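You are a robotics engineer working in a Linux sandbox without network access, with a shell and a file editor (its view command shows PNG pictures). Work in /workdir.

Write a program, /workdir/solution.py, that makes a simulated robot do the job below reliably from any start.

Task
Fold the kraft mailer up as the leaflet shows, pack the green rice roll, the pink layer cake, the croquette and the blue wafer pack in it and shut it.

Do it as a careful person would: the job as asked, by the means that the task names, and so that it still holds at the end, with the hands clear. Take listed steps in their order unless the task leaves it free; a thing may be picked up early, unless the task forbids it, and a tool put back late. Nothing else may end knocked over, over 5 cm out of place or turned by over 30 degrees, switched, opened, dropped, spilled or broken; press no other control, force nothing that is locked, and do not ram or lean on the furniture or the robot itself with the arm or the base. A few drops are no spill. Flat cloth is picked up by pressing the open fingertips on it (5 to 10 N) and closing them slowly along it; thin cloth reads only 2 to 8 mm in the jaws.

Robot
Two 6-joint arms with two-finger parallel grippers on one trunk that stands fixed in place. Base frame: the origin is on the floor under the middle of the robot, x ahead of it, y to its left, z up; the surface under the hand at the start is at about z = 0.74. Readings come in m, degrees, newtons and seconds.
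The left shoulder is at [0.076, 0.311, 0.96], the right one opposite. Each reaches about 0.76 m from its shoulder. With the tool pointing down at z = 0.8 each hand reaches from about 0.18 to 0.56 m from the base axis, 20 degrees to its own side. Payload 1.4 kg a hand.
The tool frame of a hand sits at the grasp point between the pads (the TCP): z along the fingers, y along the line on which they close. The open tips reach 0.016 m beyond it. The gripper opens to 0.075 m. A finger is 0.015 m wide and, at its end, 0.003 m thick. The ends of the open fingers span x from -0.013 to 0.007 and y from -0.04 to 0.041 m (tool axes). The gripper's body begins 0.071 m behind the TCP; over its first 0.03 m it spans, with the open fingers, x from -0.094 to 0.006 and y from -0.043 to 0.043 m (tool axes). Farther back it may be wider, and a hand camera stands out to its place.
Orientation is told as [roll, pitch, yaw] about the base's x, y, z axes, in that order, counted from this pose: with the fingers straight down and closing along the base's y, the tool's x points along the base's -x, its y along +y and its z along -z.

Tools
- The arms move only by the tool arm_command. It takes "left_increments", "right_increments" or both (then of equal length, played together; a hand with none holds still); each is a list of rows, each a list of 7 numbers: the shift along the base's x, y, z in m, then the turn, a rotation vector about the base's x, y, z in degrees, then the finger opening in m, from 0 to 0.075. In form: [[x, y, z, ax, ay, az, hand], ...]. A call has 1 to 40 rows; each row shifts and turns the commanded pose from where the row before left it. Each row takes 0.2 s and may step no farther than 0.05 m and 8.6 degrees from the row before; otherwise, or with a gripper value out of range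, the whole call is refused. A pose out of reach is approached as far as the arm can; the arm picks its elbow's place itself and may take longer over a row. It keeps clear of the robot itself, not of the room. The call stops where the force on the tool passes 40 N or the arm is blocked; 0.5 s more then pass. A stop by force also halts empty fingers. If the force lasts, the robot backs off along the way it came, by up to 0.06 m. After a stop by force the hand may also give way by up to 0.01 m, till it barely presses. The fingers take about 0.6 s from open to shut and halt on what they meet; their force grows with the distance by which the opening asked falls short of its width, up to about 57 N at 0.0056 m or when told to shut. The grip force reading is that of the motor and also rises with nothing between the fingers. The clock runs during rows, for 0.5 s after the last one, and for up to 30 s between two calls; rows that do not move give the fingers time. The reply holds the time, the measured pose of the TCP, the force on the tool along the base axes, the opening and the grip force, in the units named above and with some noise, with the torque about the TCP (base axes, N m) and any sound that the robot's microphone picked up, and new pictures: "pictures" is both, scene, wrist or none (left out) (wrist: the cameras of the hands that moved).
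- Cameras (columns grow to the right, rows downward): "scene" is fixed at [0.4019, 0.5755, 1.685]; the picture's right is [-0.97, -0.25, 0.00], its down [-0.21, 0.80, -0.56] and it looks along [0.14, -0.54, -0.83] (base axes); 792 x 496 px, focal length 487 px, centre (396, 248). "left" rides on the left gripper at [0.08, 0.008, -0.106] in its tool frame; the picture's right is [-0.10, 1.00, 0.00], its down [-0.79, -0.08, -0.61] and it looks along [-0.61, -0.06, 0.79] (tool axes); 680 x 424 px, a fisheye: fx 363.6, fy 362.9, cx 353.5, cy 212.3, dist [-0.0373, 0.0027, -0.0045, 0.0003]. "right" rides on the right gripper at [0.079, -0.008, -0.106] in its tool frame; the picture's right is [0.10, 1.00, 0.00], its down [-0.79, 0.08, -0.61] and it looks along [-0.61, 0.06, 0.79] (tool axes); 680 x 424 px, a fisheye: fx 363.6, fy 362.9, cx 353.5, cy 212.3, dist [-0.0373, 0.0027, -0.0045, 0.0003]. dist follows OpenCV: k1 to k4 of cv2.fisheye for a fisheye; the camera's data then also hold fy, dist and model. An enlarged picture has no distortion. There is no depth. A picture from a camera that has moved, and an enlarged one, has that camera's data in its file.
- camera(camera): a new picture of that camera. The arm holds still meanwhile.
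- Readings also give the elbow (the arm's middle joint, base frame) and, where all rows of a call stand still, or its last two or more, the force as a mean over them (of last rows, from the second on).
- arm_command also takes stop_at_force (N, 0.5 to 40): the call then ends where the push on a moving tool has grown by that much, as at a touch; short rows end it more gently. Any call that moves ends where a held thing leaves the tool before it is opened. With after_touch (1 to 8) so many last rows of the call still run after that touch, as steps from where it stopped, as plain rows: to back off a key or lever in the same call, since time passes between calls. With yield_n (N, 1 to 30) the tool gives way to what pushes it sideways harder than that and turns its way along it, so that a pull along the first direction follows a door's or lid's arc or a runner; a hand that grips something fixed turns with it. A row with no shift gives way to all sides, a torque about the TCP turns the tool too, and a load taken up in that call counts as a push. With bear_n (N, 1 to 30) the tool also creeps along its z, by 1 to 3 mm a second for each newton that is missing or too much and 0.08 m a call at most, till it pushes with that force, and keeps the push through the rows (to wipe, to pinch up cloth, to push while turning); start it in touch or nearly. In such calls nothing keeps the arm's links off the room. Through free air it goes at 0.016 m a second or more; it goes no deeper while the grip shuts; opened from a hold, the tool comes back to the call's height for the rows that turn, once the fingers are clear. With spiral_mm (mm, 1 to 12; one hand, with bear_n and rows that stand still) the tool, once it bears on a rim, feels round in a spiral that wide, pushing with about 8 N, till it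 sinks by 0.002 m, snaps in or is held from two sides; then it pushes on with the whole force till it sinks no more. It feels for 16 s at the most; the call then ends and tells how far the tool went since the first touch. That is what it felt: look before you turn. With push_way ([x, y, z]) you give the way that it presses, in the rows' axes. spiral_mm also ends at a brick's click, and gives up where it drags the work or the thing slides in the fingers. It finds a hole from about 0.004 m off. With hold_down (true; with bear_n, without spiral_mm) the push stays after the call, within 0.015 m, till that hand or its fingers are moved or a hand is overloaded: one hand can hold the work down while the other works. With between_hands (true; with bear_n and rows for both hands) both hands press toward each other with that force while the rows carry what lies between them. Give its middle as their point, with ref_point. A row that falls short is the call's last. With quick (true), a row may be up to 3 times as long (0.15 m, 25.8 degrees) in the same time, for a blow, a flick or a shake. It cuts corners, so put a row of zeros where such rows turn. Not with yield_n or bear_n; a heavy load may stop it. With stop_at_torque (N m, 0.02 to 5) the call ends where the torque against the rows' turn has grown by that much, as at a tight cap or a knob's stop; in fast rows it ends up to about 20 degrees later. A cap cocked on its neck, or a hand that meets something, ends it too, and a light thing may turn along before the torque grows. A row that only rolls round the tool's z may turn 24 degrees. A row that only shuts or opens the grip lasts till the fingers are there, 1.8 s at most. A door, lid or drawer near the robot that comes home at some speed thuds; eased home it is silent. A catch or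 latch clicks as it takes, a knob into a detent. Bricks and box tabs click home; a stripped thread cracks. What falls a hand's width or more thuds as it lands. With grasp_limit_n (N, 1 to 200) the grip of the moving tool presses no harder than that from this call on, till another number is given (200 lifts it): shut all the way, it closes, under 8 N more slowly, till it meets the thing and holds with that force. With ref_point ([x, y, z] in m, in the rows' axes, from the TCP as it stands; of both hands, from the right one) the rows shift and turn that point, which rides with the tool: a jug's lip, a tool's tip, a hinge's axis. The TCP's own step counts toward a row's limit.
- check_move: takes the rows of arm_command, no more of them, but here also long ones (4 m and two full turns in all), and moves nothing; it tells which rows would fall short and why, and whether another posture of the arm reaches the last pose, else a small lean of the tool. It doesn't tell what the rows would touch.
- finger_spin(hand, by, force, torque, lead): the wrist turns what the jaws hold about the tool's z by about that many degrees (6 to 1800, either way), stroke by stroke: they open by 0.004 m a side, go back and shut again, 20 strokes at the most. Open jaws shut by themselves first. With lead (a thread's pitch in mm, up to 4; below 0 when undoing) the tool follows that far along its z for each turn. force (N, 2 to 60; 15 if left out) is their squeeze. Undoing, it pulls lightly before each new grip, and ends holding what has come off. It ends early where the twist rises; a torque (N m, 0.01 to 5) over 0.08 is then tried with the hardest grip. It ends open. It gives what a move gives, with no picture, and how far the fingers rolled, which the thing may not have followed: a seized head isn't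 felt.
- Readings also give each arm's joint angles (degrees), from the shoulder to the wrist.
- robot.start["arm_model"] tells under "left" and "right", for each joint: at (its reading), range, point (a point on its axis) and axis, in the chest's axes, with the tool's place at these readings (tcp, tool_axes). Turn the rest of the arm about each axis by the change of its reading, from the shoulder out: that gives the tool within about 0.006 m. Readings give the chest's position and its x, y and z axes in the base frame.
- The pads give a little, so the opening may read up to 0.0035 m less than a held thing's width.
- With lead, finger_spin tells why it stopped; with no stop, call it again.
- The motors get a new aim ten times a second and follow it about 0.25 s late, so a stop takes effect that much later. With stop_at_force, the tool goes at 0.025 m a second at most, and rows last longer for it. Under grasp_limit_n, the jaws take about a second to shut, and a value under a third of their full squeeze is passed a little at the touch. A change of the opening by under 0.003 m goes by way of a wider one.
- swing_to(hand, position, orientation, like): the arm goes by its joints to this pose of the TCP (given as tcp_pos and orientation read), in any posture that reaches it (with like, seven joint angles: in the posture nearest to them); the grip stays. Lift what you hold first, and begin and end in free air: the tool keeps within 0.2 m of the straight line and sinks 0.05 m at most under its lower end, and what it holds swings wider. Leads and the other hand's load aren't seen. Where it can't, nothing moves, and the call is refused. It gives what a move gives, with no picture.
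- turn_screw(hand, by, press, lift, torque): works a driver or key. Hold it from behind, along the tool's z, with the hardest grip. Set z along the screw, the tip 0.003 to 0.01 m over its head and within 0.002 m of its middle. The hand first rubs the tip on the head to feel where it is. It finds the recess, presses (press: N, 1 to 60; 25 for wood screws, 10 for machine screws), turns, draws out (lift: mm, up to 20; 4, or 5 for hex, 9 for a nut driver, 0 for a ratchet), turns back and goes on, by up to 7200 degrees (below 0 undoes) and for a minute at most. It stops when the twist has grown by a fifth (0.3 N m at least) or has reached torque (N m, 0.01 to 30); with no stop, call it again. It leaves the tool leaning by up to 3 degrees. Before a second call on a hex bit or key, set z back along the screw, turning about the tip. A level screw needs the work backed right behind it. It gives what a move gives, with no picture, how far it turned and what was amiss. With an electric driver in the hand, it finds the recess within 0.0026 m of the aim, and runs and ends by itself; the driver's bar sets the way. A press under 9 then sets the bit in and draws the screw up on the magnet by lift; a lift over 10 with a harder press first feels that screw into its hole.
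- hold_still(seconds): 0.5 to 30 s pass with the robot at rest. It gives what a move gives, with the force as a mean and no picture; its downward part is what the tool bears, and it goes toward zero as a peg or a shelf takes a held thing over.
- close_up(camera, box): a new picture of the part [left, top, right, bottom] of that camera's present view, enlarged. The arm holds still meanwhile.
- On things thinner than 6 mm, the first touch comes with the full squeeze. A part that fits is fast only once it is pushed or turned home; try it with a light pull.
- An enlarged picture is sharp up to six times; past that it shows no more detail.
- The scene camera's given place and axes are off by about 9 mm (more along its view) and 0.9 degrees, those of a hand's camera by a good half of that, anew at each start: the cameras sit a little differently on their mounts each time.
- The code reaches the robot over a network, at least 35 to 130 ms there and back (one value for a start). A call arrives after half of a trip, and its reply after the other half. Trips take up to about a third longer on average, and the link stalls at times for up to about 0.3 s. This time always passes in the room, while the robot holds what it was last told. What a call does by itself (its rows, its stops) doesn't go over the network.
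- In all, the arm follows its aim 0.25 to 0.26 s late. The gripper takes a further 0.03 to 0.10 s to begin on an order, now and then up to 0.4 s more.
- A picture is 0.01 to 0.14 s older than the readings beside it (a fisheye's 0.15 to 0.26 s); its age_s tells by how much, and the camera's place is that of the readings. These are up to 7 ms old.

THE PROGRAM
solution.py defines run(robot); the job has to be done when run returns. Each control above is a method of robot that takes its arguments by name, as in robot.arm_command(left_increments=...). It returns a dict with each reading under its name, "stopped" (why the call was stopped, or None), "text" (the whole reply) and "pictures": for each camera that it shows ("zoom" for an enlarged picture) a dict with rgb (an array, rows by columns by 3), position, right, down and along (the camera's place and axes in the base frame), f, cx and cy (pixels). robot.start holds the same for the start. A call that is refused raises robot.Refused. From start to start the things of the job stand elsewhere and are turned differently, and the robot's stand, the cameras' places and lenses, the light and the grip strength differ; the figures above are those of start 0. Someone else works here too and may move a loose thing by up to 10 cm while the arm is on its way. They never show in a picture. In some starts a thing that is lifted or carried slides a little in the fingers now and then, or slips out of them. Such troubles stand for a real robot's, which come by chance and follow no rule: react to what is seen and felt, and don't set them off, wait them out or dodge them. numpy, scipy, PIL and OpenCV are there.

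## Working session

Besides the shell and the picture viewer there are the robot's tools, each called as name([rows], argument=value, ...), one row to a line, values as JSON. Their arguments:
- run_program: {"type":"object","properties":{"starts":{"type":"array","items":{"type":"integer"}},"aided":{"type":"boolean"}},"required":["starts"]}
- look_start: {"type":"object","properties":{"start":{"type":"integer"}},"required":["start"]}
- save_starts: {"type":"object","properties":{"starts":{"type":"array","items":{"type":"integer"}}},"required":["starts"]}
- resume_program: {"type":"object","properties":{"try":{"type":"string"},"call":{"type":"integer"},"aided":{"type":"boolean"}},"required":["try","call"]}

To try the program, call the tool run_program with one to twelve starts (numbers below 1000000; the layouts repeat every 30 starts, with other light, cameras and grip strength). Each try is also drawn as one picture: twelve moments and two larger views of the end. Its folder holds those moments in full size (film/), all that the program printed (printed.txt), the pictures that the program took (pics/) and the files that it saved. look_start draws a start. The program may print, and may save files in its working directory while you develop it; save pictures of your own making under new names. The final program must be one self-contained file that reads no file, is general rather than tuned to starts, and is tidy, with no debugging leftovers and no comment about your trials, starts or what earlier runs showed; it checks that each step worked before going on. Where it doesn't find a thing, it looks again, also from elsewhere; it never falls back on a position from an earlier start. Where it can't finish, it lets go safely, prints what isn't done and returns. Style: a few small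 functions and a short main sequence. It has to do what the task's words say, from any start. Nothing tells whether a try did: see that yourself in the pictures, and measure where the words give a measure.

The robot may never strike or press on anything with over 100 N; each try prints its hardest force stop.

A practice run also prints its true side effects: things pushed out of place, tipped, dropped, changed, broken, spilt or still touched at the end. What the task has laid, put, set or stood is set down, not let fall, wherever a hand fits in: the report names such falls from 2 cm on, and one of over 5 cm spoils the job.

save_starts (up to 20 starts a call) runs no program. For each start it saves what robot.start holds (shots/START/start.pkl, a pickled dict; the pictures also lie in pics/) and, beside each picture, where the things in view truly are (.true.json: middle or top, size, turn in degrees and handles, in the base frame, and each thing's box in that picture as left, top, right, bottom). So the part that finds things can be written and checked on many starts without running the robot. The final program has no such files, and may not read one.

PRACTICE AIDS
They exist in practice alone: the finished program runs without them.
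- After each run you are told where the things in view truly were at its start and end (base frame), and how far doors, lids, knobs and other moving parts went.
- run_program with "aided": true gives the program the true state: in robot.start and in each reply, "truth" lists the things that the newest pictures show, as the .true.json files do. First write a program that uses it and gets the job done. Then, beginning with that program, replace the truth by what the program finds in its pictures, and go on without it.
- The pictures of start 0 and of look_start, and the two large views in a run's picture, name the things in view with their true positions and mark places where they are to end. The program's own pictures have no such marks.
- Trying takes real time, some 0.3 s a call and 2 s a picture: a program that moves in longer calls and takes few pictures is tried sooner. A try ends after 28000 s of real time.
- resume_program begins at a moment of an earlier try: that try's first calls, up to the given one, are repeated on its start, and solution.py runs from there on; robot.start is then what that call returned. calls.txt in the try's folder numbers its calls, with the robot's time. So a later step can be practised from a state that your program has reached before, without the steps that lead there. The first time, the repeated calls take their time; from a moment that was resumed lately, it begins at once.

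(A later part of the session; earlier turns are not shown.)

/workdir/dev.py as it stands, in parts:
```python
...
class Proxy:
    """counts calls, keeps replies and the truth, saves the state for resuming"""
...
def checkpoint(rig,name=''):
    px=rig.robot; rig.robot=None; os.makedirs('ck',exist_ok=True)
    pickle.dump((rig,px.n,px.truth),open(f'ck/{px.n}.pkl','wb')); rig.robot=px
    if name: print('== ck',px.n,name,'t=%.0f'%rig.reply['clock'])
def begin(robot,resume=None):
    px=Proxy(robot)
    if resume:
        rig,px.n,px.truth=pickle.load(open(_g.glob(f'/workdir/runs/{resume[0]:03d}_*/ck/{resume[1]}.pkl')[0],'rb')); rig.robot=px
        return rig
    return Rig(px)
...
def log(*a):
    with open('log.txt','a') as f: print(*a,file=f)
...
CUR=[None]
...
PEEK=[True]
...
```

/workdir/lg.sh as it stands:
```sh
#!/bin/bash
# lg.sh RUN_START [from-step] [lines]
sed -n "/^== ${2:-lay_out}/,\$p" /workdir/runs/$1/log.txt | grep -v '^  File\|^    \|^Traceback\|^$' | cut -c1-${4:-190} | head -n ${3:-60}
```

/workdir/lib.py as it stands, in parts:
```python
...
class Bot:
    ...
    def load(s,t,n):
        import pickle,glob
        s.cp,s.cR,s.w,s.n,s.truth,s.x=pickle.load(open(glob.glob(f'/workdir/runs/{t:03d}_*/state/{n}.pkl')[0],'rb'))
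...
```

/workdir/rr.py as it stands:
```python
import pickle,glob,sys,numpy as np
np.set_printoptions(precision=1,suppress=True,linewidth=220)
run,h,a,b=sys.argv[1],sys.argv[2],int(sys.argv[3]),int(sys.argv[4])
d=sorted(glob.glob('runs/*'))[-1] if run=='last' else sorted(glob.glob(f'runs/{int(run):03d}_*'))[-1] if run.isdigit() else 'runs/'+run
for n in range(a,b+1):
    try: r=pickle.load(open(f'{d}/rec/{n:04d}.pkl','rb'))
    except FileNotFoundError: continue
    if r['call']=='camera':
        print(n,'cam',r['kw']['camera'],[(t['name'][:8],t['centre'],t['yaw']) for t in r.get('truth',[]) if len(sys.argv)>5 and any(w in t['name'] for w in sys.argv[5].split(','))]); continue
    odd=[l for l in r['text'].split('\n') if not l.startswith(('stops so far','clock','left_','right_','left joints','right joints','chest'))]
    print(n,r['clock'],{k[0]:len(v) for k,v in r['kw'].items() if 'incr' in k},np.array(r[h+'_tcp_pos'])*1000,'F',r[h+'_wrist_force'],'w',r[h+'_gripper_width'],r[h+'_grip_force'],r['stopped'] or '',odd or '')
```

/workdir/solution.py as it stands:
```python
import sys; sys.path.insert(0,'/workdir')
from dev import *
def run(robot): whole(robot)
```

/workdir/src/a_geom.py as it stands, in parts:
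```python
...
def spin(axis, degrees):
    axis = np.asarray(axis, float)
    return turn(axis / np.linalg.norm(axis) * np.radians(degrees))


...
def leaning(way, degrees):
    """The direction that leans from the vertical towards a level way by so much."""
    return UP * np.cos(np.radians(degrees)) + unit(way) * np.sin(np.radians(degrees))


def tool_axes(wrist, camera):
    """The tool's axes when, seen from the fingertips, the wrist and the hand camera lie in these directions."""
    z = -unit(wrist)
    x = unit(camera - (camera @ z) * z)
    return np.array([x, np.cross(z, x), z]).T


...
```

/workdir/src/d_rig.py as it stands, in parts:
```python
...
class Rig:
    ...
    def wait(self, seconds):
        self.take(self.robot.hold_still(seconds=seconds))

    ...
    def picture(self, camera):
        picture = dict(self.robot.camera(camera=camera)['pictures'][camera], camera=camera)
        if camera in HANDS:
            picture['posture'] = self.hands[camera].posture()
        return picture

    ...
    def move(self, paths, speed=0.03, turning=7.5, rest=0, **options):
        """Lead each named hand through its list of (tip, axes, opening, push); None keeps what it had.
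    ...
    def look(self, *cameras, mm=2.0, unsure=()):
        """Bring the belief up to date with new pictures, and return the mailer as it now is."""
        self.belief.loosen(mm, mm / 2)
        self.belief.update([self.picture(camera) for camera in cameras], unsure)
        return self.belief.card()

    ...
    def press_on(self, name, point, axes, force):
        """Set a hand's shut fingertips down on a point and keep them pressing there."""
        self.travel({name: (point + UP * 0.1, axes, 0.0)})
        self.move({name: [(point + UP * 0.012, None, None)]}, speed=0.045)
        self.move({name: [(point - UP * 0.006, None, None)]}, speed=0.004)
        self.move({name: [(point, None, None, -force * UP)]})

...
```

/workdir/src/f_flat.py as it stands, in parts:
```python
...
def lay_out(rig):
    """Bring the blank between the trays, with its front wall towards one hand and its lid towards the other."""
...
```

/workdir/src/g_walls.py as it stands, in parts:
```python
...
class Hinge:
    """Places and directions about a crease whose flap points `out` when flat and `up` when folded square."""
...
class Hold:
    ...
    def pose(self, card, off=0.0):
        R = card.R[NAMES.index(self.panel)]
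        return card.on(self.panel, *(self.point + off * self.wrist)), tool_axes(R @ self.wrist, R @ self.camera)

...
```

```bash
cd /workdir; python3 rr.py 076_start0 right 25 36 | cut -c1-110; python3 rr.py 076_start22 left 140 147 | cut -c1-110;  ./lg.sh 076_start29 crease_front 40 120
```

```text
25 cam right []
26 56.9 {'r': 14} [ 463.2 -205.8  767. ] F [4.4, 1.1, -0.6] w 0.0403 0.0  
27 59.3 {'r': 9} [ 460.  -188.5  757.4] F [-1.2, -8.1, 4.3] w 0.0405 3.7  
28 60.4 {'r': 2} [ 451.8 -152.   772.2] F [2.4, 0.7, -1.8] w 0.0399 0.1  
29 63.0 {'r': 10} [ 461.9 -188.1  757.2] F [-5.3, -9.9, 6.2] w 0.0407 4.0  
30 64.0 {'r': 2} [ 462.  -187.4  770.5] F [3.9, -6.7, -0.6] w 0.0407 3.7  
31 66.7 {'r': 10} [ 458.7 -147.4  814.6] F [7.8, -1.7, -0.8] w 0.0399 1.1  
32 70.3 {} [ 458.6 -147.2  814.4] F [2.0, -1.7, 0.7] w 0.0399 0.5  
33 71.5 {'r': 3} [ 460.5 -196.2  832.7] F [-0.8, 0.1, -2.4] w 0.0399 0.0  
34 cam right []
35 72.9 {'r': 2} [ 462.6 -235.1  836.1] F [-6.0, 1.0, -0.1] w 0.0399 0.1  
36 75.1 {'l': 7} [ 462.8 -235.4  836.3] F [-3.6, 0.4, 0.0] w 0.0399 0.0  
140 cam left []
141 274.6 {'l': 3} [385.5 198.7 770. ] F [4.4, 0.0, -0.6] w 0.0403 0.0  
142 277.1 {'l': 9} [384.5 182.1 757.4] F [-1.7, 5.8, 0.1] w 0.0407 3.5  
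143 278.1 {'l': 2} [383.9 181.5 772.2] F [-1.8, 5.8, -0.3] w 0.0406 2.4  
144 282.3 {'l': 18} [399.3  70.4 958. ] F [-6.8, 2.6, -0.6] w 0.0404 0.4  
145 285.9 {} [398.8  70.5 958.3] F [-2.5, 1.8, -0.2] w 0.0404 0.3  
146 287.3 {'l': 4} [390.3 165.8 931.9] F [-0.9, -1.8, -2.5] w 0.0404 0.0  
147 cam left []
== crease_front 36
41 l170 0.98 E(382,76,-177) T-E(-3,0,0)
scoop 35
scoop 33
scoop 38
scoop 36
scoop 35
scoop 37
scoop 34
scoop 36
62 l104 0.99 E(382,75,-177) T-E(-3,1,0)
scoop 33
scoop 34
scoop 33
scoop 33
scoop 33
scoop 35
scoop 34
scoop 33
83 l101 1.00 E(381,75,-177) T-E(-2,1,0)
scoop 34
scoop 32
scoop 34
scoop 1
96 l83 1.00 E(382,74,-177) T-E(-3,2,0) front 40/40
== raise_back 98
104 r114 0.97 E(382,71,-178) T-E(-2,-1,0) front 34/39
scoop 1
111 r117 0.96 E(381,71,-178) T-E(-1,0,-1) back 16/17
115 peek E(381,71,-178) T-E(-1,0,-1) back 149/17 lid -12/-1 beL -28/1 beR -28/0 | tip [ 2. 12. 28.] aim [ 0. 14. 12.] F 
121 l57 r98 1.00 E(382,72,-179) T-E(-2,-1,1) back 88/87 lid 0/2 beL -13/-4
== turn_round 121
129 r143 0.98 E(433,4,-105) T-E(-2,-1,0) front 78/78 back 84/85 beL -13/-4
134 l214 r178 0.98 E(433,2,-106) T-E(1,-0,-0)
140 l221 0.99 E(426,-2,-90) T-E(-1,-1,0) front 89/90 beR -12/-14
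== raise_front 140
148 peek E(426,-2,-90) T-E(28,-3,9) front 64/90 | tip [84. -9.  9.] aim [66.  5. 25.] F [ 4. -8. 16.]
150 r39 0.90>0.93 JUMP {'x': 8, 'yaw': 3} E(441,-4,-84) T-E(13,-1,3) front 51/92 back 80/81 feL -0/-12 feR 0/-28
== first_ears 155
156 l141 0.95 E(448,-4,-83) T-E(2,-3,0) front 88/90 feL -0/-11 feR 0/-29
```

```bash
cd /workdir; python3 rr.py 076_start0 left 42 56 | cut -c1-110; python3 rr.py 076_start29 left 42 48 | cut -c1-110;  python3 rr.py 076_start29 left 88 96 | cut -c1-110; diff <(sed -n '/^def scoop/,/^def sweep/p' tmp/src_072/g_walls.py) <(sed -n '/^def scoop/,/^def sweep/p' src/g_walls.py); for f in runs/07[0-6]*/log.txt runs/06[5-9]*/log.txt; do echo $f $(sed -n '/== crease_front/,/== turn_round/p' $f | grep -E '^scoop|^==' | sed 's/scoop //; s/== //' | cut -c1-12 | tr '\n' ' '); done 2>/dev/null | cut -c1-200
```

```text
42 cam left []
43 84.1 {'l': 3} [406.  186.2 774.1] F [4.6, -0.8, 0.6] w 0.0399 0.0  
44 86.6 {'l': 9} [401.4 167.6 759.1] F [6.1, 4.6, -1.6] w 0.0404 3.1  
45 87.6 {'l': 2} [401.6 167.  778.7] F [-0.5, 6.9, -1.0] w 0.0404 2.7  
46 91.9 {'l': 18} [406.9  55.8 966.8] F [-8.4, 2.8, -2.7] w 0.0402 0.0  
47 95.5 {} [407.1  55.7 966.7] F [-3.0, 1.0, -0.6] w 0.0402 0.0  
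48 96.9 {'l': 4} [404.6 153.4 940.8] F [-4.6, -1.2, -2.2] w 0.0402 0.0  
49 cam left []
50 99.2 {'l': 7} [406.2 183.9 772.5] F [0.5, 0.3, 2.6] w 0.0402 0.0  
51 101.6 {'l': 9} [404.5 167.3 758.7] F [2.0, 4.0, -0.9] w 0.0403 2.4  
52 102.7 {'l': 2} [404.3 166.6 779.3] F [-4.9, 6.1, -0.3] w 0.0403 2.7  
53 106.9 {'l': 18} [410.1  58.1 963.3] F [-8.2, 3.8, -3.0] w 0.0401 0.5  
54 110.5 {} [410.2  57.7 963.4] F [-2.8, 1.9, -0.4] w 0.0401 0.1  
55 112.0 {'l': 4} [406.3 155.  939.9] F [-5.4, 0.2, -1.5] w 0.0399 0.0  
56 cam left []
42 92.3 {'l': 15} [403. 190. 770.] F [0.0, -0.5, 2.1] w 0.0402 0.1  
43 94.7 {'l': 9} [401.8 173.4 758.4] F [3.8, 7.9, 2.5] w 0.0405 4.1  
44 95.7 {'l': 2} [402.2 140.1 781.4] F [2.9, -0.5, -2.0] w 0.04 0.0  
45 98.3 {'l': 10} [401.5 173.5 758.1] F [-2.0, 8.5, 2.2] w 0.0408 3.5  
46 99.3 {'l': 2} [399.  141.8 780.7] F [-1.5, -0.2, -2.4] w 0.0399 0.1  
47 101.9 {'l': 10} [401.4 173.3 758.3] F [4.2, 7.3, 1.7] w 0.0404 3.5  
48 103.2 {'l': 2} [404.3 137.4 783.3] F [6.5, -2.1, -1.5] w 0.0399 0.0  
88 176.7 {'l': 2} [404.  142.3 779.9] F [6.0, -0.8, -2.9] w 0.0399 0.1  
89 179.4 {'l': 10} [402.1 173.3 757.8] F [-6.3, 8.0, 2.7] w 0.0407 3.4  
90 180.4 {'l': 2} [402.7 141.5 779.6] F [4.3, -1.2, -2.0] w 0.04 0.1  
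91 183.0 {'l': 10} [401.4 173.3 757.9] F [-2.0, 6.6, 2.6] w 0.0407 3.1  
92 184.0 {'l': 2} [402.  172.1 771.4] F [-0.1, 6.3, -2.2] w 0.0403 2.7  
93 186.6 {'l': 10} [406.7 140.4 812.6] F [1.4, 3.9, -1.1] w 0.0402 1.2  
94 190.2 {} [406.9 139.3 813.2] F [-0.3, 2.1, -1.0] w 0.0402 0.9  
95 191.4 {'l': 3} [405.6 181.8 837.2] F [0.1, 0.7, -1.3] w 0.0402 0.1  
96 cam left []
25a26
>     rig.wait(3)
runs/072_start0/log.txt crease_front 38 0 raise_back 3 1 1 turn_round 6
runs/072_start3/log.txt crease_front 38 3 raise_back 1 0 turn_round 1
runs/074_start0/log.txt
runs/075_start0/log.txt crease_front 1 raise_back 3 1 1 turn_round 6
runs/075_start22/log.txt crease_front 42 3 raise_back 5 0 turn_round 7
runs/075_start29/log.txt crease_front 1 raise_back 4 1 turn_round 7
runs/075_start8/log.txt crease_front 12 26 31 31 34 36 28 30 9 7 6 raise_back 6 30 27 27 26 29 27 27 -1 28 31 15 -1 25 -1 -1 -1 29 -1 28 -1 25 26 -1 19 -2 -2 25 -1 -1
runs/076_start0/log.txt crease_front 39 1 raise_back 3 1 1 turn_round 6
runs/076_start22/log.txt crease_front 29 39 23 37 37 45 41 31 0 23 0 0 5 0 0 0 raise_back 1 1 turn_round 1
runs/076_start25/log.txt crease_front 42 1 raise_back 3 1
runs/076_start29/log.txt crease_front 35 33 38 36 35 37 34 36 33 34 33 33 33 35 34 33 34 32 34 1 raise_back 9 1 turn_round 1
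runs/06[5-9]*/log.txt
```

```bash
cd /workdir; cat > tmp/x_scoop.py <<'E'
import sys; sys.path.insert(0,'/workdir')
from dev import *
def trial(rig,name,hinge,length,lean=5,force=10,slow=True,yaw=0,roll=0,lean2=None,gap=0.04,down=4):
    hand=rig.hands[name]; along=np.cross(UP,hinge.out)
    def pad(point,ln,push=np.zeros(3)):
        axes=spin(UP,yaw)@spin(hinge.out,roll)@tool_axes(leaning(hinge.out,ln),along*SIDE[name])
        y=axes[:,1]*np.sign(axes[:,1]@hinge.out)
        return point-y*gap/2,axes,gap,push
    def beside(off,z,forward=0.0,dn=0.0,ln=lean): return pad(hinge.at(0,length+off+abs(yaw)*0.13,-z-abs(roll)*0.13),ln,-forward*hinge.out-dn*UP)
    rig.move({name:[beside(12,12),beside(8,10),beside(8,5),beside(8,1),beside(8,-1,0,2),beside(6,-1,2,down),beside(2,-1,min(4,force),down),beside(-2,-1,min(5,force),down),beside(-2,-1,min(7,force),down),beside(0,-1,force,down)]})
    b=hand.pose()[0]; l2=lean if lean2 is None else lean2
    caught=(b-hinge.at(0,length))@hinge.out*1000
    if slow: path=[beside(0,-1,force,d) for d in np.linspace(down,0,5)[1:]]+[beside(0,z,force,0,lean+(l2-lean)*z/7) for z in range(0,8)]
    else: path=[beside(0,4,force),beside(0,9,force)]
    rig.move({name:path}); p=hand.pose()[0]; rig.wait(2); q=hand.pose()[0]
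    rig.move({name:[beside(2,6,0,0,l2),beside(12,12)]})
    return '%3.0f %3.0f %3.0f z%2.0f'%(caught,(b-p)@hinge.out*1000,(b-q)@hinge.out*1000,(q-b)[2]*1000)
V=[dict(slow=False),dict(),dict(lean=12),dict(lean=12,force=5),dict(lean=0),dict(force=5),dict(yaw=20),dict(roll=10),dict(force=16),dict(lean=20),dict(lean2=20),dict(lean=-5,gap=0.0)]
def run(robot):
    PEEK[0]=False; rig=begin(robot); CUR[0]=rig; lay_out(rig)
    card,name,holder,side=rig.belief.card(),rig.front_hand,rig.lid_hand,SIDE[rig.lid_hand]
    rig.press_on(holder,card.at(30*side,15,1.6),tool_axes(leaning(card.way(0,1),45),card.way(-side,0)),20)
    card=rig.look(name); hinge=Hinge(card.at(30*side,-58,0.8),card.way(0,-1))
    rig.move({name:[(hinge.at(0,55,-80),tool_axes(leaning(hinge.out,5),np.cross(UP,hinge.out)*SIDE[name]),0.04)]},speed=0.045)
    checkpoint(rig); log('CK',rig.robot.n)
    for v in V[:-1]:
        for _ in range(2): log('X',str(v).ljust(28),trial(rig,name,hinge,61,**v))
    rig.look(name)
E
cp tmp/x_scoop.py solution.py
```

```text
(no output)
```

run_program(starts=[22,29,0,8], aided=true)

```text
start 22: the program crashed; ended at 264 s after 115 calls; force stops 1, the hardest at 40 N; side effects: order box is still touched; picture: runs/077_start22/film.png
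truly, at the start (base frame, m): kraft mailer middle [0.468, 0.099, 0.741], turned -78.0 degrees; green rice roll middle [0.594, 0.393, 0.754], turned -104.0 degrees; kraft mailer inside top [0.472, 0.1, 0.742], turned -78.0 degrees; pink layer cake middle [0.67, 0.368, 0.754], turned -113.0 degrees; croquette middle [0.533, -0.3, 0.754], turned 156.0 degrees; blue wafer pack middle [0.504, -0.375, 0.753], turned 165.0 degrees; snack tray middle [0.519, -0.337, 0.745], turned 159.0 degrees; kraft mailer left inner wall middle [0.43, 0.285, 0.741], turned to 0.0 degrees (shut 90.0, open 0.0); kraft mailer left wall top middle [0.437, 0.253, 0.741], turned to 0.0 degrees (shut 90.0, open 0.0); kraft mailer left front ear middle [0.359, 0.195, 0.741], turned to -0.0 degrees (shut 90.0, open 0.0); kraft mailer left outer wall middle [0.444, 0.22, 0.741], turned to -0.0 degrees (shut 90.0, open 0.0)
truly, at the end (base frame, m): kraft mailer middle [0.412, -0.036, 0.741], turned -3.0 degrees; green rice roll middle [0.594, 0.393, 0.754], turned -104.0 degrees; kraft mailer inside top [0.413, -0.032, 0.742], turned -3.0 degrees; pink layer cake middle [0.67, 0.368, 0.754], turned -113.0 degrees; croquette middle [0.533, -0.3, 0.754], turned 156.0 degrees; blue wafer pack middle [0.504, -0.375, 0.753], turned 165.0 degrees; kraft mailer front wall middle [0.408, -0.124, 0.741], turned to 0.6 degrees (shut 90.0, open 0.0); kraft mailer back wall middle [0.417, 0.053, 0.741], turned to 0.0 degrees (shut 90.0, open 0.0); kraft mailer right front ear middle [0.523, -0.129, 0.741], turned to 0.1 degrees (shut 90.0, open 0.0); kraft mailer right outer wall middle [0.535, -0.042, 0.741], turned to 0.7 degrees (shut 90.0, open 0.0); kraft mailer right back ear middle [0.532, 0.046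, 0.741], turned to 0.8 degrees (shut 90.0, open 0.0); kraft mailer right wall top middle [0.569, -0.044, 0.742], turned to 0.3 degrees (shut 90.0, open 0.0); kraft mailer left outer wall middle [0.29, -0.03, 0.741], turned to 0.1 degrees (shut 90.0, open 0.0); kraft mailer left front ear middle [0.293, -0.117, 0.741], turned to 0.2 degrees (shut 90.0, open 0.0); kraft mailer right inner wall middle [0.601, -0.045, 0.742], turned to 0.2 degrees (shut 90.0, open 0.0); kraft mailer left back ear middle [0.302, 0.057, 0.741], turned to 0.3 degrees (shut 90.0, open 0.0)
truly, parts that move: kraft mailer left inner wall turns from 90 (shut) to 0 (open) degrees: 0 at the start, 0 to 0 on the way, -0 at the end; kraft mailer left wall top turns from 90 (shut) to 0 (open) degrees: 0 at the start, -0.1 to 0 on the way, -0.1 at the end; kraft mailer left front ear turns from 90 (shut) to 0 (open) degrees: -0 at the start, -0 to 0.2 on the way, 0.2 at the end; kraft mailer left outer wall turns from 90 (shut) to 0 (open) degrees: -0 at the start, -0 to 0.3 on the way, 0.1 at the end; kraft mailer left back ear turns from 90 (shut) to 0 (open) degrees: 0 at the start, 0 to 0.6 on the way, 0.3 at the end; kraft mailer front wall turns from 90 (shut) to 0 (open) degrees: 0 at the start, 0 to 9 on the way, 0.6 at the end; kraft mailer right inner wall turns from 90 (shut) to 0 (open) degrees: 0 at the start, 0 to 0.2 on the way, 0.2 at the end; kraft mailer back wall turns from 90 (shut) to 0 (open) degrees: -0 at the start, -0 to 0.2 on the way, 0 at the end
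Traceback (most recent call last):
  File "solution.py", line 27, in run
    for _ in range(2): log('X',str(v).ljust(28),trial(rig,name,hinge,61,**v))
                                                ~~~~~^^^^^^^^^^^^^^^^^^^^^^^
  File "solution.py", line 10, in trial
    rig.move({name:[beside(12,12),beside(8,10),beside(8,5),beside(8,1),beside(8,-1,0,2),beside(6,-1,2,down),beside(2,-1,min(4,force),down),beside(-2,-1,min(5,force),down),beside(-2,-1,min(7,force),down),beside(0,-1,force,down)]})
    ~~~~~~~~^^^^^^^^^^^^^^^^^^^^^^^^^^^^^^^^^^^^^^^^^^^^^^^^^^^^^^^^^^^^^^^^^^^^^^^^^^^^^^^^^^^^^^^^^^^^^^^^^^^^^^^^^^^^^^^^^^^^^^^^^^^^^^^^^^^^^^^^^^^^^^^^^^^^^^^^^^^^^^^^^^^^^^^^^^^^^^^^^^^^^^^^^^^^^^^^^^^^^^^^^^^^^^^^^^^^^^^^^
  File "/workdir/src/d_rig.py", line 148, in move
    raise Failed('a hand was stopped on its way')
dev.Failed: a hand was stopped on its way

start 29: the program ran to its end; ended at 279 s after 123 calls; force stops 0; side effects: order box is still touched; picture: runs/077_start29/film.png
truly, at the start (base frame, m): kraft mailer middle [0.375, -0.038, 0.741], turned -103.0 degrees; green rice roll middle [0.408, 0.37, 0.754], turned 106.0 degrees; kraft mailer inside top [0.379, -0.039, 0.742], turned -103.0 degrees; pink layer cake middle [0.33, 0.353, 0.754], turned 97.0 degrees; croquette middle [0.596, -0.406, 0.754], turned -125.0 degrees; blue wafer pack middle [0.664, -0.449, 0.753], turned -116.0 degrees; kraft mailer left front ear middle [0.315, 0.093, 0.741], turned to -0.0 degrees (shut 90.0, open 0.0); kraft mailer left wall top middle [0.41, 0.114, 0.741], turned to 0.0 degrees (shut 90.0, open 0.0); kraft mailer left outer wall middle [0.402, 0.082, 0.741], turned to -0.0 degrees (shut 90.0, open 0.0); kraft mailer left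 inner wall middle [0.417, 0.146, 0.741], turned to 0.0 degrees (shut 90.0, open 0.0); kraft mailer front wall middle [0.289, -0.019, 0.741], turned to 0.0 degrees (shut 90.0, open 0.0); kraft mailer left back ear middle [0.486, 0.055, 0.741], turned to 0.0 degrees (shut 90.0, open 0.0); kraft mailer back wall middle [0.462, -0.058, 0.741], turned to -0.0 degrees (shut 90.0, open 0.0); snack tray middle [0.369, 0.361, 0.745], turned 102.0 degrees; kraft mailer right front ear middle [0.264, -0.131, 0.741], turned to -0.0 degrees (shut 90.0, open 0.0); kraft mailer right inner wall middle [0.333, -0.223, 0.741], turned to 0.0 degrees (shut 90.0, open 0.0)
truly, at the end (base frame, m): kraft mailer middle [0.382, 0.111, 0.741], turned 178.0 degrees; green rice roll middle [0.408, 0.37, 0.754], turned 106.0 degrees; kraft mailer inside top [0.381, 0.107, 0.742], turned 178.0 degrees; pink layer cake middle [0.33, 0.353, 0.754], turned 97.0 degrees; croquette middle [0.596, -0.406, 0.754], turned -125.0 degrees; blue wafer pack middle [0.664, -0.449, 0.753], turned -116.0 degrees; kraft mailer front wall middle [0.385, 0.2, 0.741], turned to 0.0 degrees (shut 90.0, open 0.0); kraft mailer back wall middle [0.379, 0.022, 0.741], turned to 0.0 degrees (shut 90.0, open 0.0); kraft mailer left front ear middle [0.5, 0.195, 0.741], turned to 0.0 degrees (shut 90.0, open 0.0); kraft mailer left outer wall middle [0.505, 0.107, 0.741], turned to 0.0 degrees (shut 90.0, open 0.0); kraft mailer left back ear middle [0.494, 0.02, 0.741], turned to 0.8 degrees (shut 90.0, open 0.0); kraft mailer left wall top middle [0.538, 0.106, 0.741], turned to -0.0 degrees (shut 90.0, open 0.0); kraft mailer lid middle [0.376, -0.066, 0.741], turned to -0.0 degrees (shut 90.0, open 0.0); snack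 tray middle [0.369, 0.361, 0.745], turned 102.0 degrees; kraft mailer right front ear middle [0.269, 0.202, 0.741], turned to 0.3 degrees (shut 90.0, open 0.0); kraft mailer right outer wall middle [0.259, 0.115, 0.741], turned to 0.0 degrees (shut 90.0, open 0.0)
truly, parts that move: kraft mailer left front ear turns from 90 (shut) to 0 (open) degrees: -0 at the start, -0 to 0.1 on the way, 0 at the end; kraft mailer left wall top turns from 90 (shut) to 0 (open) degrees: 0 at the start, -0.1 to 0 on the way, -0 at the end; kraft mailer left outer wall turns from 90 (shut) to 0 (open) degrees: -0 at the start, -0 to 0.1 on the way, 0 at the end; kraft mailer left inner wall turns from 90 (shut) to 0 (open) degrees: 0 at the start, 0 to 0 on the way, -0 at the end; kraft mailer front wall turns from 90 (shut) to 0 (open) degrees: 0 at the start, 0 to 12.5 on the way, 0 at the end; kraft mailer left back ear turns from 90 (shut) to 0 (open) degrees: 0 at the start, 0 to 1 on the way, 0.8 at the end; kraft mailer back wall turns from 90 (shut) to 0 (open) degrees: -0 at the start, -0 to -0 on the way, 0 at the end; kraft mailer right front ear turns from 90 (shut) to 0 (open) degrees: -0 at the start, -0 to 0.4 on the way, 0.3 at the end

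start 0: the program ran to its end; ended at 265 s after 115 calls; force stops 0; side effects: order box is still touched; picture: runs/077_start0/film.png
truly, at the start (base frame, m): kraft mailer middle [0.464, -0.024, 0.741], turned 63.0 degrees; green rice roll middle [0.519, 0.379, 0.754], turned -67.0 degrees; kraft mailer inside top [0.461, -0.022, 0.742], turned 63.0 degrees; pink layer cake middle [0.595, 0.405, 0.754], turned -76.0 degrees; croquette middle [0.605, -0.408, 0.754], turned 52.0 degrees; blue wafer pack middle [0.539, -0.363, 0.753], turned 61.0 degrees; kraft mailer left wall top middle [0.394, -0.163, 0.741], turned to 0.0 degrees (shut 90.0, open 0.0); kraft mailer left inner wall middle [0.379, -0.193, 0.741], turned to 0.0 degrees (shut 90.0, open 0.0); kraft mailer left outer wall middle [0.409, -0.134, 0.741], turned to -0.0 degrees (shut 90.0, open 0.0); kraft mailer left back ear middle [0.335, -0.087, 0.741], turned to 0.0 degrees (shut 90.0, open 0.0); kraft mailer left front ear middle [0.491, -0.166, 0.741], turned to -0.0 degrees (shut 90.0, open 0.0); kraft mailer left lid wing middle [0.257, -0.039, 0.741], turned to 0.0 degrees (shut 90.0, open 0.0); kraft mailer back wall middle [0.385, 0.016, 0.741], turned to -0.0 degrees (shut 90.0, open 0.0); kraft mailer front wall middle [0.544, -0.064, 0.741], turned to 0.0 degrees (shut 90.0, open 0.0); kraft mailer lid middle [0.306, 0.056, 0.741], turned to -0.0 degrees (shut 90.0, open 0.0); snack tray middle [0.557, 0.392, 0.745], turned -71.0 degrees
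truly, at the end (base frame, m): kraft mailer middle [0.428, -0.089, 0.741], turned 1.0 degrees; green rice roll middle [0.519, 0.379, 0.754], turned -67.0 degrees; kraft mailer inside top [0.428, -0.085, 0.742], turned 1.0 degrees; pink layer cake middle [0.595, 0.405, 0.754], turned -76.0 degrees; croquette middle [0.605, -0.408, 0.754], turned 52.0 degrees; blue wafer pack middle [0.539, -0.363, 0.753], turned 61.0 degrees; kraft mailer front wall middle [0.429, -0.178, 0.741], turned to 0.0 degrees (shut 90.0, open 0.0); kraft mailer back wall middle [0.427, 0.0, 0.741], turned to 0.0 degrees (shut 90.0, open 0.0); kraft mailer right outer wall middle [0.551, -0.087, 0.741], turned to 0.3 degrees (shut 90.0, open 0.0); kraft mailer right front ear middle [0.544, -0.175, 0.741], turned to 0.3 degrees (shut 90.0, open 0.0); kraft mailer right back ear middle [0.542, 0.0, 0.741], turned to 0.4 degrees (shut 90.0, open 0.0); kraft mailer right wall top middle [0.584, -0.087, 0.741], turned to 0.1 degrees (shut 90.0, open 0.0); kraft mailer right inner wall middle [0.617, -0.086, 0.742], turned to 0.0 degrees (shut 90.0, open 0.0); kraft mailer left front ear middle [0.314, -0.178, 0.741], turned to 0.7 degrees (shut 90.0, open 0.0); kraft mailer lid middle [0.425, 0.088, 0.741], turned to -0.1 degrees (shut 90.0, open 0.0); kraft mailer left outer wall middle [0.305, -0.091, 0.741], turned to 0.3 degrees (shut 90.0, open 0.0)
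truly, parts that move: kraft mailer left wall top turns from 90 (shut) to 0 (open) degrees: 0 at the start, -0.2 to 0 on the way, -0.2 at the end; kraft mailer left inner wall turns from 90 (shut) to 0 (open) degrees: 0 at the start, -0.1 to 0 on the way, -0.1 at the end; kraft mailer left outer wall turns from 90 (shut) to 0 (open) degrees: -0 at the start, -0 to 0.5 on the way, 0.3 at the end; kraft mailer left back ear turns from 90 (shut) to 0 (open) degrees: 0 at the start, 0 to 1.1 on the way, 1.1 at the end; kraft mailer left front ear turns from 90 (shut) to 0 (open) degrees: -0 at the start, -0 to 0.8 on the way, 0.7 at the end; kraft mailer left lid wing turns from 90 (shut) to 0 (open) degrees: 0 at the start, 0 to 1 on the way, 1 at the end; kraft mailer back wall turns from 90 (shut) to 0 (open) degrees: -0 at the start, -0 to 0.1 on the way, 0 at the end; kraft mailer front wall turns from 90 (shut) to 0 (open) degrees: 0 at the start, 0 to 8.7 on the way, 0 at the end

start 8: the program ran to its end; ended at 296 s after 131 calls; force stops 0; side effects: order box is still touched; picture: runs/077_start8/film.png
truly, at the start (base frame, m): kraft mailer middle [0.48, -0.253, 0.741], turned 55.0 degrees; green rice roll middle [0.423, 0.206, 0.754], turned -32.0 degrees; kraft mailer inside top [0.477, -0.251, 0.742], turned 55.0 degrees; pink layer cake middle [0.47, 0.27, 0.754], turned -41.0 degrees; croquette middle [0.525, -0.572, 0.754], turned 71.0 degrees; blue wafer pack middle [0.448, -0.55, 0.753], turned 80.0 degrees; kraft mailer tuck flap middle [0.266, -0.103, 0.741], turned to -0.0 degrees (shut 90.0, open 0.0); kraft mailer right lid wing middle [0.396, -0.063, 0.741], turned to 0.0 degrees (shut 90.0, open 0.0); kraft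 mailer lid middle [0.335, -0.151, 0.741], turned to -0.0 degrees (shut 90.0, open 0.0); kraft mailer right back ear middle [0.475, -0.109, 0.741], turned to 0.0 degrees (shut 90.0, open 0.0); kraft mailer left inner wall middle [0.371, -0.408, 0.741], turned to 0.0 degrees (shut 90.0, open 0.0); kraft mailer left lid wing middle [0.273, -0.238, 0.741], turned to 0.0 degrees (shut 90.0, open 0.0); kraft mailer back wall middle [0.407, -0.202, 0.741], turned to -0.0 degrees (shut 90.0, open 0.0); snack tray middle [0.486, -0.561, 0.745], turned 74.0 degrees; snack tray middle [0.446, 0.238, 0.745], turned -36.0 degrees; kraft mailer left wall top middle [0.39, -0.381, 0.741], turned to 0.0 degrees (shut 90.0, open 0.0)
truly, at the end (base frame, m): kraft mailer middle [0.38, -0.045, 0.741], turned 164.0 degrees; green rice roll middle [0.423, 0.206, 0.754], turned -32.0 degrees; kraft mailer inside top [0.379, -0.049, 0.742], turned 164.0 degrees; pink layer cake middle [0.47, 0.27, 0.754], turned -41.0 degrees; croquette middle [0.525, -0.572, 0.754], turned 71.0 degrees; blue wafer pack middle [0.448, -0.55, 0.753], turned 80.0 degrees; kraft mailer front wall middle [0.405, 0.04, 0.741], turned to 0.3 degrees (shut 90.0, open 0.0); kraft mailer back wall middle [0.355, -0.131, 0.741], turned to 0.0 degrees (shut 90.0, open 0.0); kraft mailer left outer wall middle [0.498, -0.08, 0.741], turned to 0.1 degrees (shut 90.0, open 0.0); kraft mailer left front ear middle [0.515, 0.006, 0.741], turned to 0.4 degrees (shut 90.0, open 0.0); kraft mailer left back ear middle [0.466, -0.161, 0.741], turned to 0.4 degrees (shut 90.0, open 0.0); kraft mailer left wall top middle [0.53, -0.089, 0.741], turned to -0.1 degrees (shut 90.0, open 0.0); kraft mailer right outer wall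 middle [0.262, -0.011, 0.741], turned to 0.5 degrees (shut 90.0, open 0.0); kraft mailer right front ear middle [0.294, 0.071, 0.741], turned to 0.7 degrees (shut 90.0, open 0.0); kraft mailer left inner wall middle [0.562, -0.098, 0.741], turned to -0.1 degrees (shut 90.0, open 0.0); kraft mailer right back ear middle [0.245, -0.097, 0.742], turned to 1.2 degrees (shut 90.0, open 0.0)
truly, parts that move: kraft mailer tuck flap turns from 90 (shut) to 0 (open) degrees: -0 at the start, -0 to 0.7 on the way, 0.7 at the end; kraft mailer right lid wing turns from 90 (shut) to 0 (open) degrees: 0 at the start, 0 to 0.8 on the way, 0.8 at the end; kraft mailer lid turns from 90 (shut) to 0 (open) degrees: -0 at the start, -0.1 to 0.1 on the way, -0 at the end; kraft mailer right back ear turns from 90 (shut) to 0 (open) degrees: 0 at the start, 0 to 1.2 on the way, 1.2 at the end; kraft mailer left inner wall turns from 90 (shut) to 0 (open) degrees: 0 at the start, -0.1 to 0 on the way, -0.1 at the end; kraft mailer left lid wing turns from 90 (shut) to 0 (open) degrees: 0 at the start, 0 to 0.6 on the way, 0.6 at the end; kraft mailer back wall turns from 90 (shut) to 0 (open) degrees: -0 at the start, -0 to -0 on the way, 0 at the end; kraft mailer left wall top turns from 90 (shut) to 0 (open) degrees: 0 at the start, -0.1 to 0 on the way, -0.1 at the end
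```

```bash
cd /workdir; paste <(grep '^X' runs/077_start29/log.txt) <(grep '^X' runs/077_start0/log.txt | cut -c31-) <(grep '^X' runs/077_start8/log.txt| cut -c31-) <(grep '^X' runs/077_start22/log.txt| cut -c31-); grep -v '^X' runs/077_start22/log.txt | tail -5; grep CK runs/077*/log.txt
```

```text
X {'slow': False}              -24  35  39 z19	 -25  40  43 z14	 -27   0   0 z11	 -20  43  45 z20
X {'slow': False}              -24  33  39 z19	 -25  -0   0 z 6	 -27  46  47 z22	 -20  40  43 z20
X {}                           -24  39  39 z17	 -25  45  45 z13	 -27   1   1 z11	 -20  43  44 z20
X {}                           -24  39  39 z17	 -25   0   0 z 6	 -27  44  44 z19	 -20  46  46 z20
X {'lean': 12}                 -23  38  38 z18	 -25  41  41 z14	 -26  42  41 z20	 -20  43  43 z20
X {'lean': 12}                 -23  37  38 z17	 -25  42  42 z15	 -26  42  42 z21	 -20  40  40 z19
X {'lean': 12, 'force': 5}     -21  18  18 z13	 -23  18  19 z 9	 -24  19  19 z15	 -18  22  23 z15
X {'lean': 12, 'force': 5}     -21  19  19 z13	 -23  18  18 z 9	 -24  19  19 z16	 -18   1   1 z 7
X {'lean': 0}                  -42  22  22 z13	 -47  22  22 z11	 -64   7   7 z14	 -45  22  22 z14
X {'lean': 0}                  -42  22  23 z13	 -43  26  26 z11	 -54  18  18 z14	 -49  16  17 z13
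X {'force': 5}                 -22  21  21 z12	 -23  20  20 z11	 -25  20  20 z14	 -19  23  23 z13
X {'force': 5}                 -22   0   1 z 9	 -23   0   0 z 6	 -25  19  19 z15	 -19   0   0 z 7
X {'yaw': 20}                  -21  37  37 z17	 -22  42  42 z13	 -24  43  43 z21	 -17  45  46 z18
X {'yaw': 20}                  -21  38  38 z17	 -22  41  41 z13	 -24  44  43 z21	 -18  46  46 z17
X {'roll': 10}                 -24  41  41 z16	 -26  42  42 z15	 -28  46  45 z22	 -21  46  46 z21
X {'roll': 10}                 -24   1   1 z10	 -26  43  42 z16	 -28  44  45 z21	 -21  45  45 z20
X {'force': 16}                -27  63  63 z23	 -35  63  63 z21	 -31  73  73 z28	 -28  66  66 z27
X {'force': 16}                -28  62  63 z24	 -35  63  63 z22	 -44  59  59 z27	 -36  57  57 z27
X {'lean': 20}                 -23  37  37 z19	 -32  31  31 z18	 -39  28  28 z20	
X {'lean': 20}                 -23  37  37 z19	 -31  31  32 z17	 -39  28  28 z21	
X {'lean2': 20}                -26  34  34 z25	 -34  31  31 z24	 -42  27  27 z27	
X {'lean2': 20}                -26  34  34 z26	 -34  30  31 z22	 -41  26  26 z26	
36 l139 r148 s96 0.81 E(411,-50,-3) T-E(-1,2,1)
off [ -1.7 -19.2   0. ] 4.3
41 r120 0.92 E(413,-53,-3) T-E(0,2,1)
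CK 42
  ! 115 stopped in row 10 (right hand): the force on the tool passed its limit at 40 N (the readin 
runs/077_start0/log.txt:CK 26
runs/077_start22/log.txt:CK 42
runs/077_start29/log.txt:CK 34
runs/077_start8/log.txt:CK 42
```

```bash
cd /workdir; cat > tmp/x_scoop2.py <<'E'
import sys; sys.path.insert(0,'/workdir')
from dev import *
def trial(rig,name,hinge,length,lean=5,force=10,yaw=0,roll=0,gap=0.04,down=4):
    hand=rig.hands[name]; along=np.cross(UP,hinge.out)
    def pad(point,ln,push=np.zeros(3)):
        axes=spin(UP,yaw)@spin(hinge.out,roll)@tool_axes(leaning(hinge.out,ln),along*SIDE[name])
        y=axes[:,1]*np.sign(axes[:,1]@hinge.out)
        return point-y*gap/2,axes,gap,push
    def beside(off,z,forward=0.0,dn=0.0,ln=lean): return pad(hinge.at(0,length+off+abs(yaw)*0.13,-z-abs(roll)*0.13),ln,-forward*hinge.out-dn*UP)
    rig.move({name:[beside(12,12),beside(8,10),beside(8,5),beside(8,1),beside(8,-1,0,2),beside(6,-1,2,down),beside(2,-1,min(4,force),down),beside(-2,-1,min(5,force),down),beside(-2,-1,min(7,force),down),beside(0,-1,force,down)]})
    b=hand.pose()[0]; out=[]
    for z,d in [(-1,down),(-1,2),(-1,0),(1,0),(2,0),(3,0),(4,0),(6,0),(9,0)]:
        rig.move({name:[beside(0,z,force,d)]}); rig.picture(name); q=hand.pose()[0]
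        out.append('%.1f/%.1f/%.1f'%((b-q)@hinge.out*1000,(q-b)[2]*1000,rig.robot.seen.get('front wall',{}).get('now',-9)))
        if (b-q)@hinge.out>0.01: break
    rig.move({name:[beside(2,6),beside(12,12)]})
    return ' '.join(out)
V=[dict(),dict(force=5),dict(force=3),dict(force=3,down=1),dict(force=5,lean=10),dict(force=3,lean=10)]
def run(robot):
    rig=begin(robot,(77,34)) if 0 else None
    px=Proxy(robot); rig,px.n,px.truth=pickle.load(open('/workdir/runs/077_start29/ck/34.pkl','rb')); rig.robot=px; CUR[0]=rig
    card,name,holder,side=rig.belief.card(),rig.front_hand,rig.lid_hand,SIDE[rig.lid_hand]
    hinge=Hinge(card.at(30*side,-58,0.8),card.way(0,-1))
    for v in V:
        for _ in range(2): log('X',str(v).ljust(28),trial(rig,name,hinge,61,**v))
E
cp tmp/x_scoop2.py solution.py
```

```text
(no output)
```

resume_program(try="077_start29", call=34, aided=true)

```text
start 29: the program ran to its end; ended at 187 s after 180 calls; force stops 0; side effects: order box is still touched; picture: runs/078_start29/film.png
truly, at the start (base frame, m): kraft mailer middle [0.375, -0.038, 0.741], turned -103.0 degrees; green rice roll middle [0.408, 0.37, 0.754], turned 106.0 degrees; kraft mailer inside top [0.379, -0.039, 0.742], turned -103.0 degrees; pink layer cake middle [0.33, 0.353, 0.754], turned 97.0 degrees; croquette middle [0.596, -0.406, 0.754], turned -125.0 degrees; blue wafer pack middle [0.664, -0.449, 0.753], turned -116.0 degrees; kraft mailer left front ear middle [0.315, 0.093, 0.741], turned to -0.0 degrees (shut 90.0, open 0.0); kraft mailer left wall top middle [0.41, 0.114, 0.741], turned to 0.0 degrees (shut 90.0, open 0.0); kraft mailer left outer wall middle [0.402, 0.082, 0.741], turned to -0.0 degrees (shut 90.0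, open 0.0); kraft mailer left inner wall middle [0.417, 0.146, 0.741], turned to 0.0 degrees (shut 90.0, open 0.0); kraft mailer front wall middle [0.289, -0.019, 0.741], turned to 0.0 degrees (shut 90.0, open 0.0); kraft mailer left back ear middle [0.486, 0.055, 0.741], turned to 0.0 degrees (shut 90.0, open 0.0); kraft mailer back wall middle [0.462, -0.058, 0.741], turned to -0.0 degrees (shut 90.0, open 0.0); snack tray middle [0.369, 0.361, 0.745], turned 102.0 degrees; kraft mailer right front ear middle [0.264, -0.131, 0.741], turned to -0.0 degrees (shut 90.0, open 0.0); kraft mailer right inner wall middle [0.333, -0.223, 0.741], turned to 0.0 degrees (shut 90.0, open 0.0)
truly, at the end (base frame, m): kraft mailer middle [0.381, 0.112, 0.741], turned 178.0 degrees; green rice roll middle [0.408, 0.37, 0.754], turned 106.0 degrees; kraft mailer inside top [0.381, 0.108, 0.742], turned 178.0 degrees; pink layer cake middle [0.33, 0.353, 0.754], turned 97.0 degrees; croquette middle [0.596, -0.406, 0.754], turned -125.0 degrees; blue wafer pack middle [0.664, -0.449, 0.753], turned -116.0 degrees; kraft mailer front wall middle [0.384, 0.201, 0.741], turned to 0.0 degrees (shut 90.0, open 0.0); kraft mailer back wall middle [0.378, 0.023, 0.741], turned to 0.0 degrees (shut 90.0, open 0.0); kraft mailer left front ear middle [0.499, 0.195, 0.741], turned to 0.0 degrees (shut 90.0, open 0.0); kraft mailer left outer wall middle [0.504, 0.108, 0.741], turned to 0.0 degrees (shut 90.0, open 0.0); kraft mailer left back ear middle [0.493, 0.021, 0.741], turned to 0.9 degrees (shut 90.0, open 0.0); kraft mailer left wall top middle [0.537, 0.106, 0.741], turned to -0.0 degrees (shut 90.0, open 0.0); snack tray middle [0.369, 0.361, 0.745], turned 102.0 degrees;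 kraft mailer right front ear middle [0.269, 0.203, 0.741], turned to 0.3 degrees (shut 90.0, open 0.0); kraft mailer lid middle [0.375, -0.065, 0.741], turned to -0.0 degrees (shut 90.0, open 0.0); kraft mailer right outer wall middle [0.258, 0.116, 0.741], turned to 0.0 degrees (shut 90.0, open 0.0)
truly, parts that move: kraft mailer left front ear turns from 90 (shut) to 0 (open) degrees: -0 at the start, -0 to 0.1 on the way, 0 at the end; kraft mailer left wall top turns from 90 (shut) to 0 (open) degrees: 0 at the start, -0.1 to 0 on the way, -0 at the end; kraft mailer left outer wall turns from 90 (shut) to 0 (open) degrees: -0 at the start, -0 to 0.1 on the way, 0 at the end; kraft mailer left inner wall turns from 90 (shut) to 0 (open) degrees: 0 at the start, 0 to 0 on the way, -0 at the end; kraft mailer front wall turns from 90 (shut) to 0 (open) degrees: 0 at the start, 0 to 11.5 on the way, 0 at the end; kraft mailer left back ear turns from 90 (shut) to 0 (open) degrees: 0 at the start, 0 to 1 on the way, 0.9 at the end; kraft mailer back wall turns from 90 (shut) to 0 (open) degrees: -0 at the start, -0 to -0 on the way, 0 at the end; kraft mailer right front ear turns from 90 (shut) to 0 (open) degrees: -0 at the start, -0 to 0.4 on the way, 0.3 at the end
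```

```bash
cd /workdir; grep '^X' runs/078*/log.txt
```

```text
X {}                           0.0/0.1/0.2 0.1/0.3/0.2 0.1/0.4/0.2 -0.1/0.6/1.5 -0.1/3.9/5.3 0.0/5.3/6.6 37.2/12.5/0.1
X {}                           -0.0/-0.1/0.1 0.1/0.1/0.1 0.2/0.4/0.1 0.2/1.0/1.7 0.3/3.7/4.8 0.5/5.2/6.7 35.2/11.4/0.1
X {'force': 5}                 0.0/0.0/0.1 -0.1/0.4/0.1 -0.3/0.6/0.1 -0.1/0.7/1.3 16.0/5.6/1.0
X {'force': 5}                 0.0/0.0/1.0 -0.1/0.1/1.0 0.0/0.5/1.1 -0.1/0.4/2.0 0.1/2.3/4.7 0.2/4.5/6.8 0.4/5.5/7.7 0.6/7.2/9.2 1.0/9.7/11.5
X {'force': 3}                 0.0/0.1/0.0 0.2/0.5/0.0 2.8/1.0/0.0 2.7/1.1/1.1 12.1/6.5/1.0
X {'force': 3}                 0.1/-0.1/1.0 0.2/0.3/1.0 0.3/0.5/1.0 0.2/0.2/1.6 0.6/3.7/5.8 0.4/3.4/5.9 0.6/4.1/6.6 0.6/6.1/8.3 0.9/8.6/10.2
X {'force': 3, 'down': 1}      0.0/-0.1/0.0 -0.2/-0.3/0.0 -0.1/0.2/0.0 -0.2/0.5/1.1 9.3/5.9/1.0 11.2/7.2/1.0
X {'force': 3, 'down': 1}      0.0/-0.1/1.0 -0.1/-0.2/1.0 0.0/0.0/1.0 -0.0/0.0/1.6 -0.1/3.4/5.7 0.1/4.4/6.8 0.2/5.0/7.4 0.5/6.1/8.6 0.9/9.4/11.4
X {'force': 5, 'lean': 10}     0.0/-0.0/0.0 -0.0/0.3/0.0 0.4/0.8/0.0 16.3/3.9/0.0
X {'force': 5, 'lean': 10}     0.0/-0.0/0.0 -0.0/0.2/0.0 0.2/0.5/0.0 2.1/1.3/0.0 18.3/6.7/0.0
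X {'force': 3, 'lean': 10}     0.2/0.1/0.0 0.5/0.8/0.0 0.4/1.0/0.0 0.4/0.7/0.0 9.4/5.9/0.0 9.9/6.8/0.0 11.7/10.0/0.0
X {'force': 3, 'lean': 10}     0.0/0.0/0.0 0.6/0.2/0.0 2.4/1.2/0.0 2.5/0.6/0.0 10.4/4.5/0.0
```

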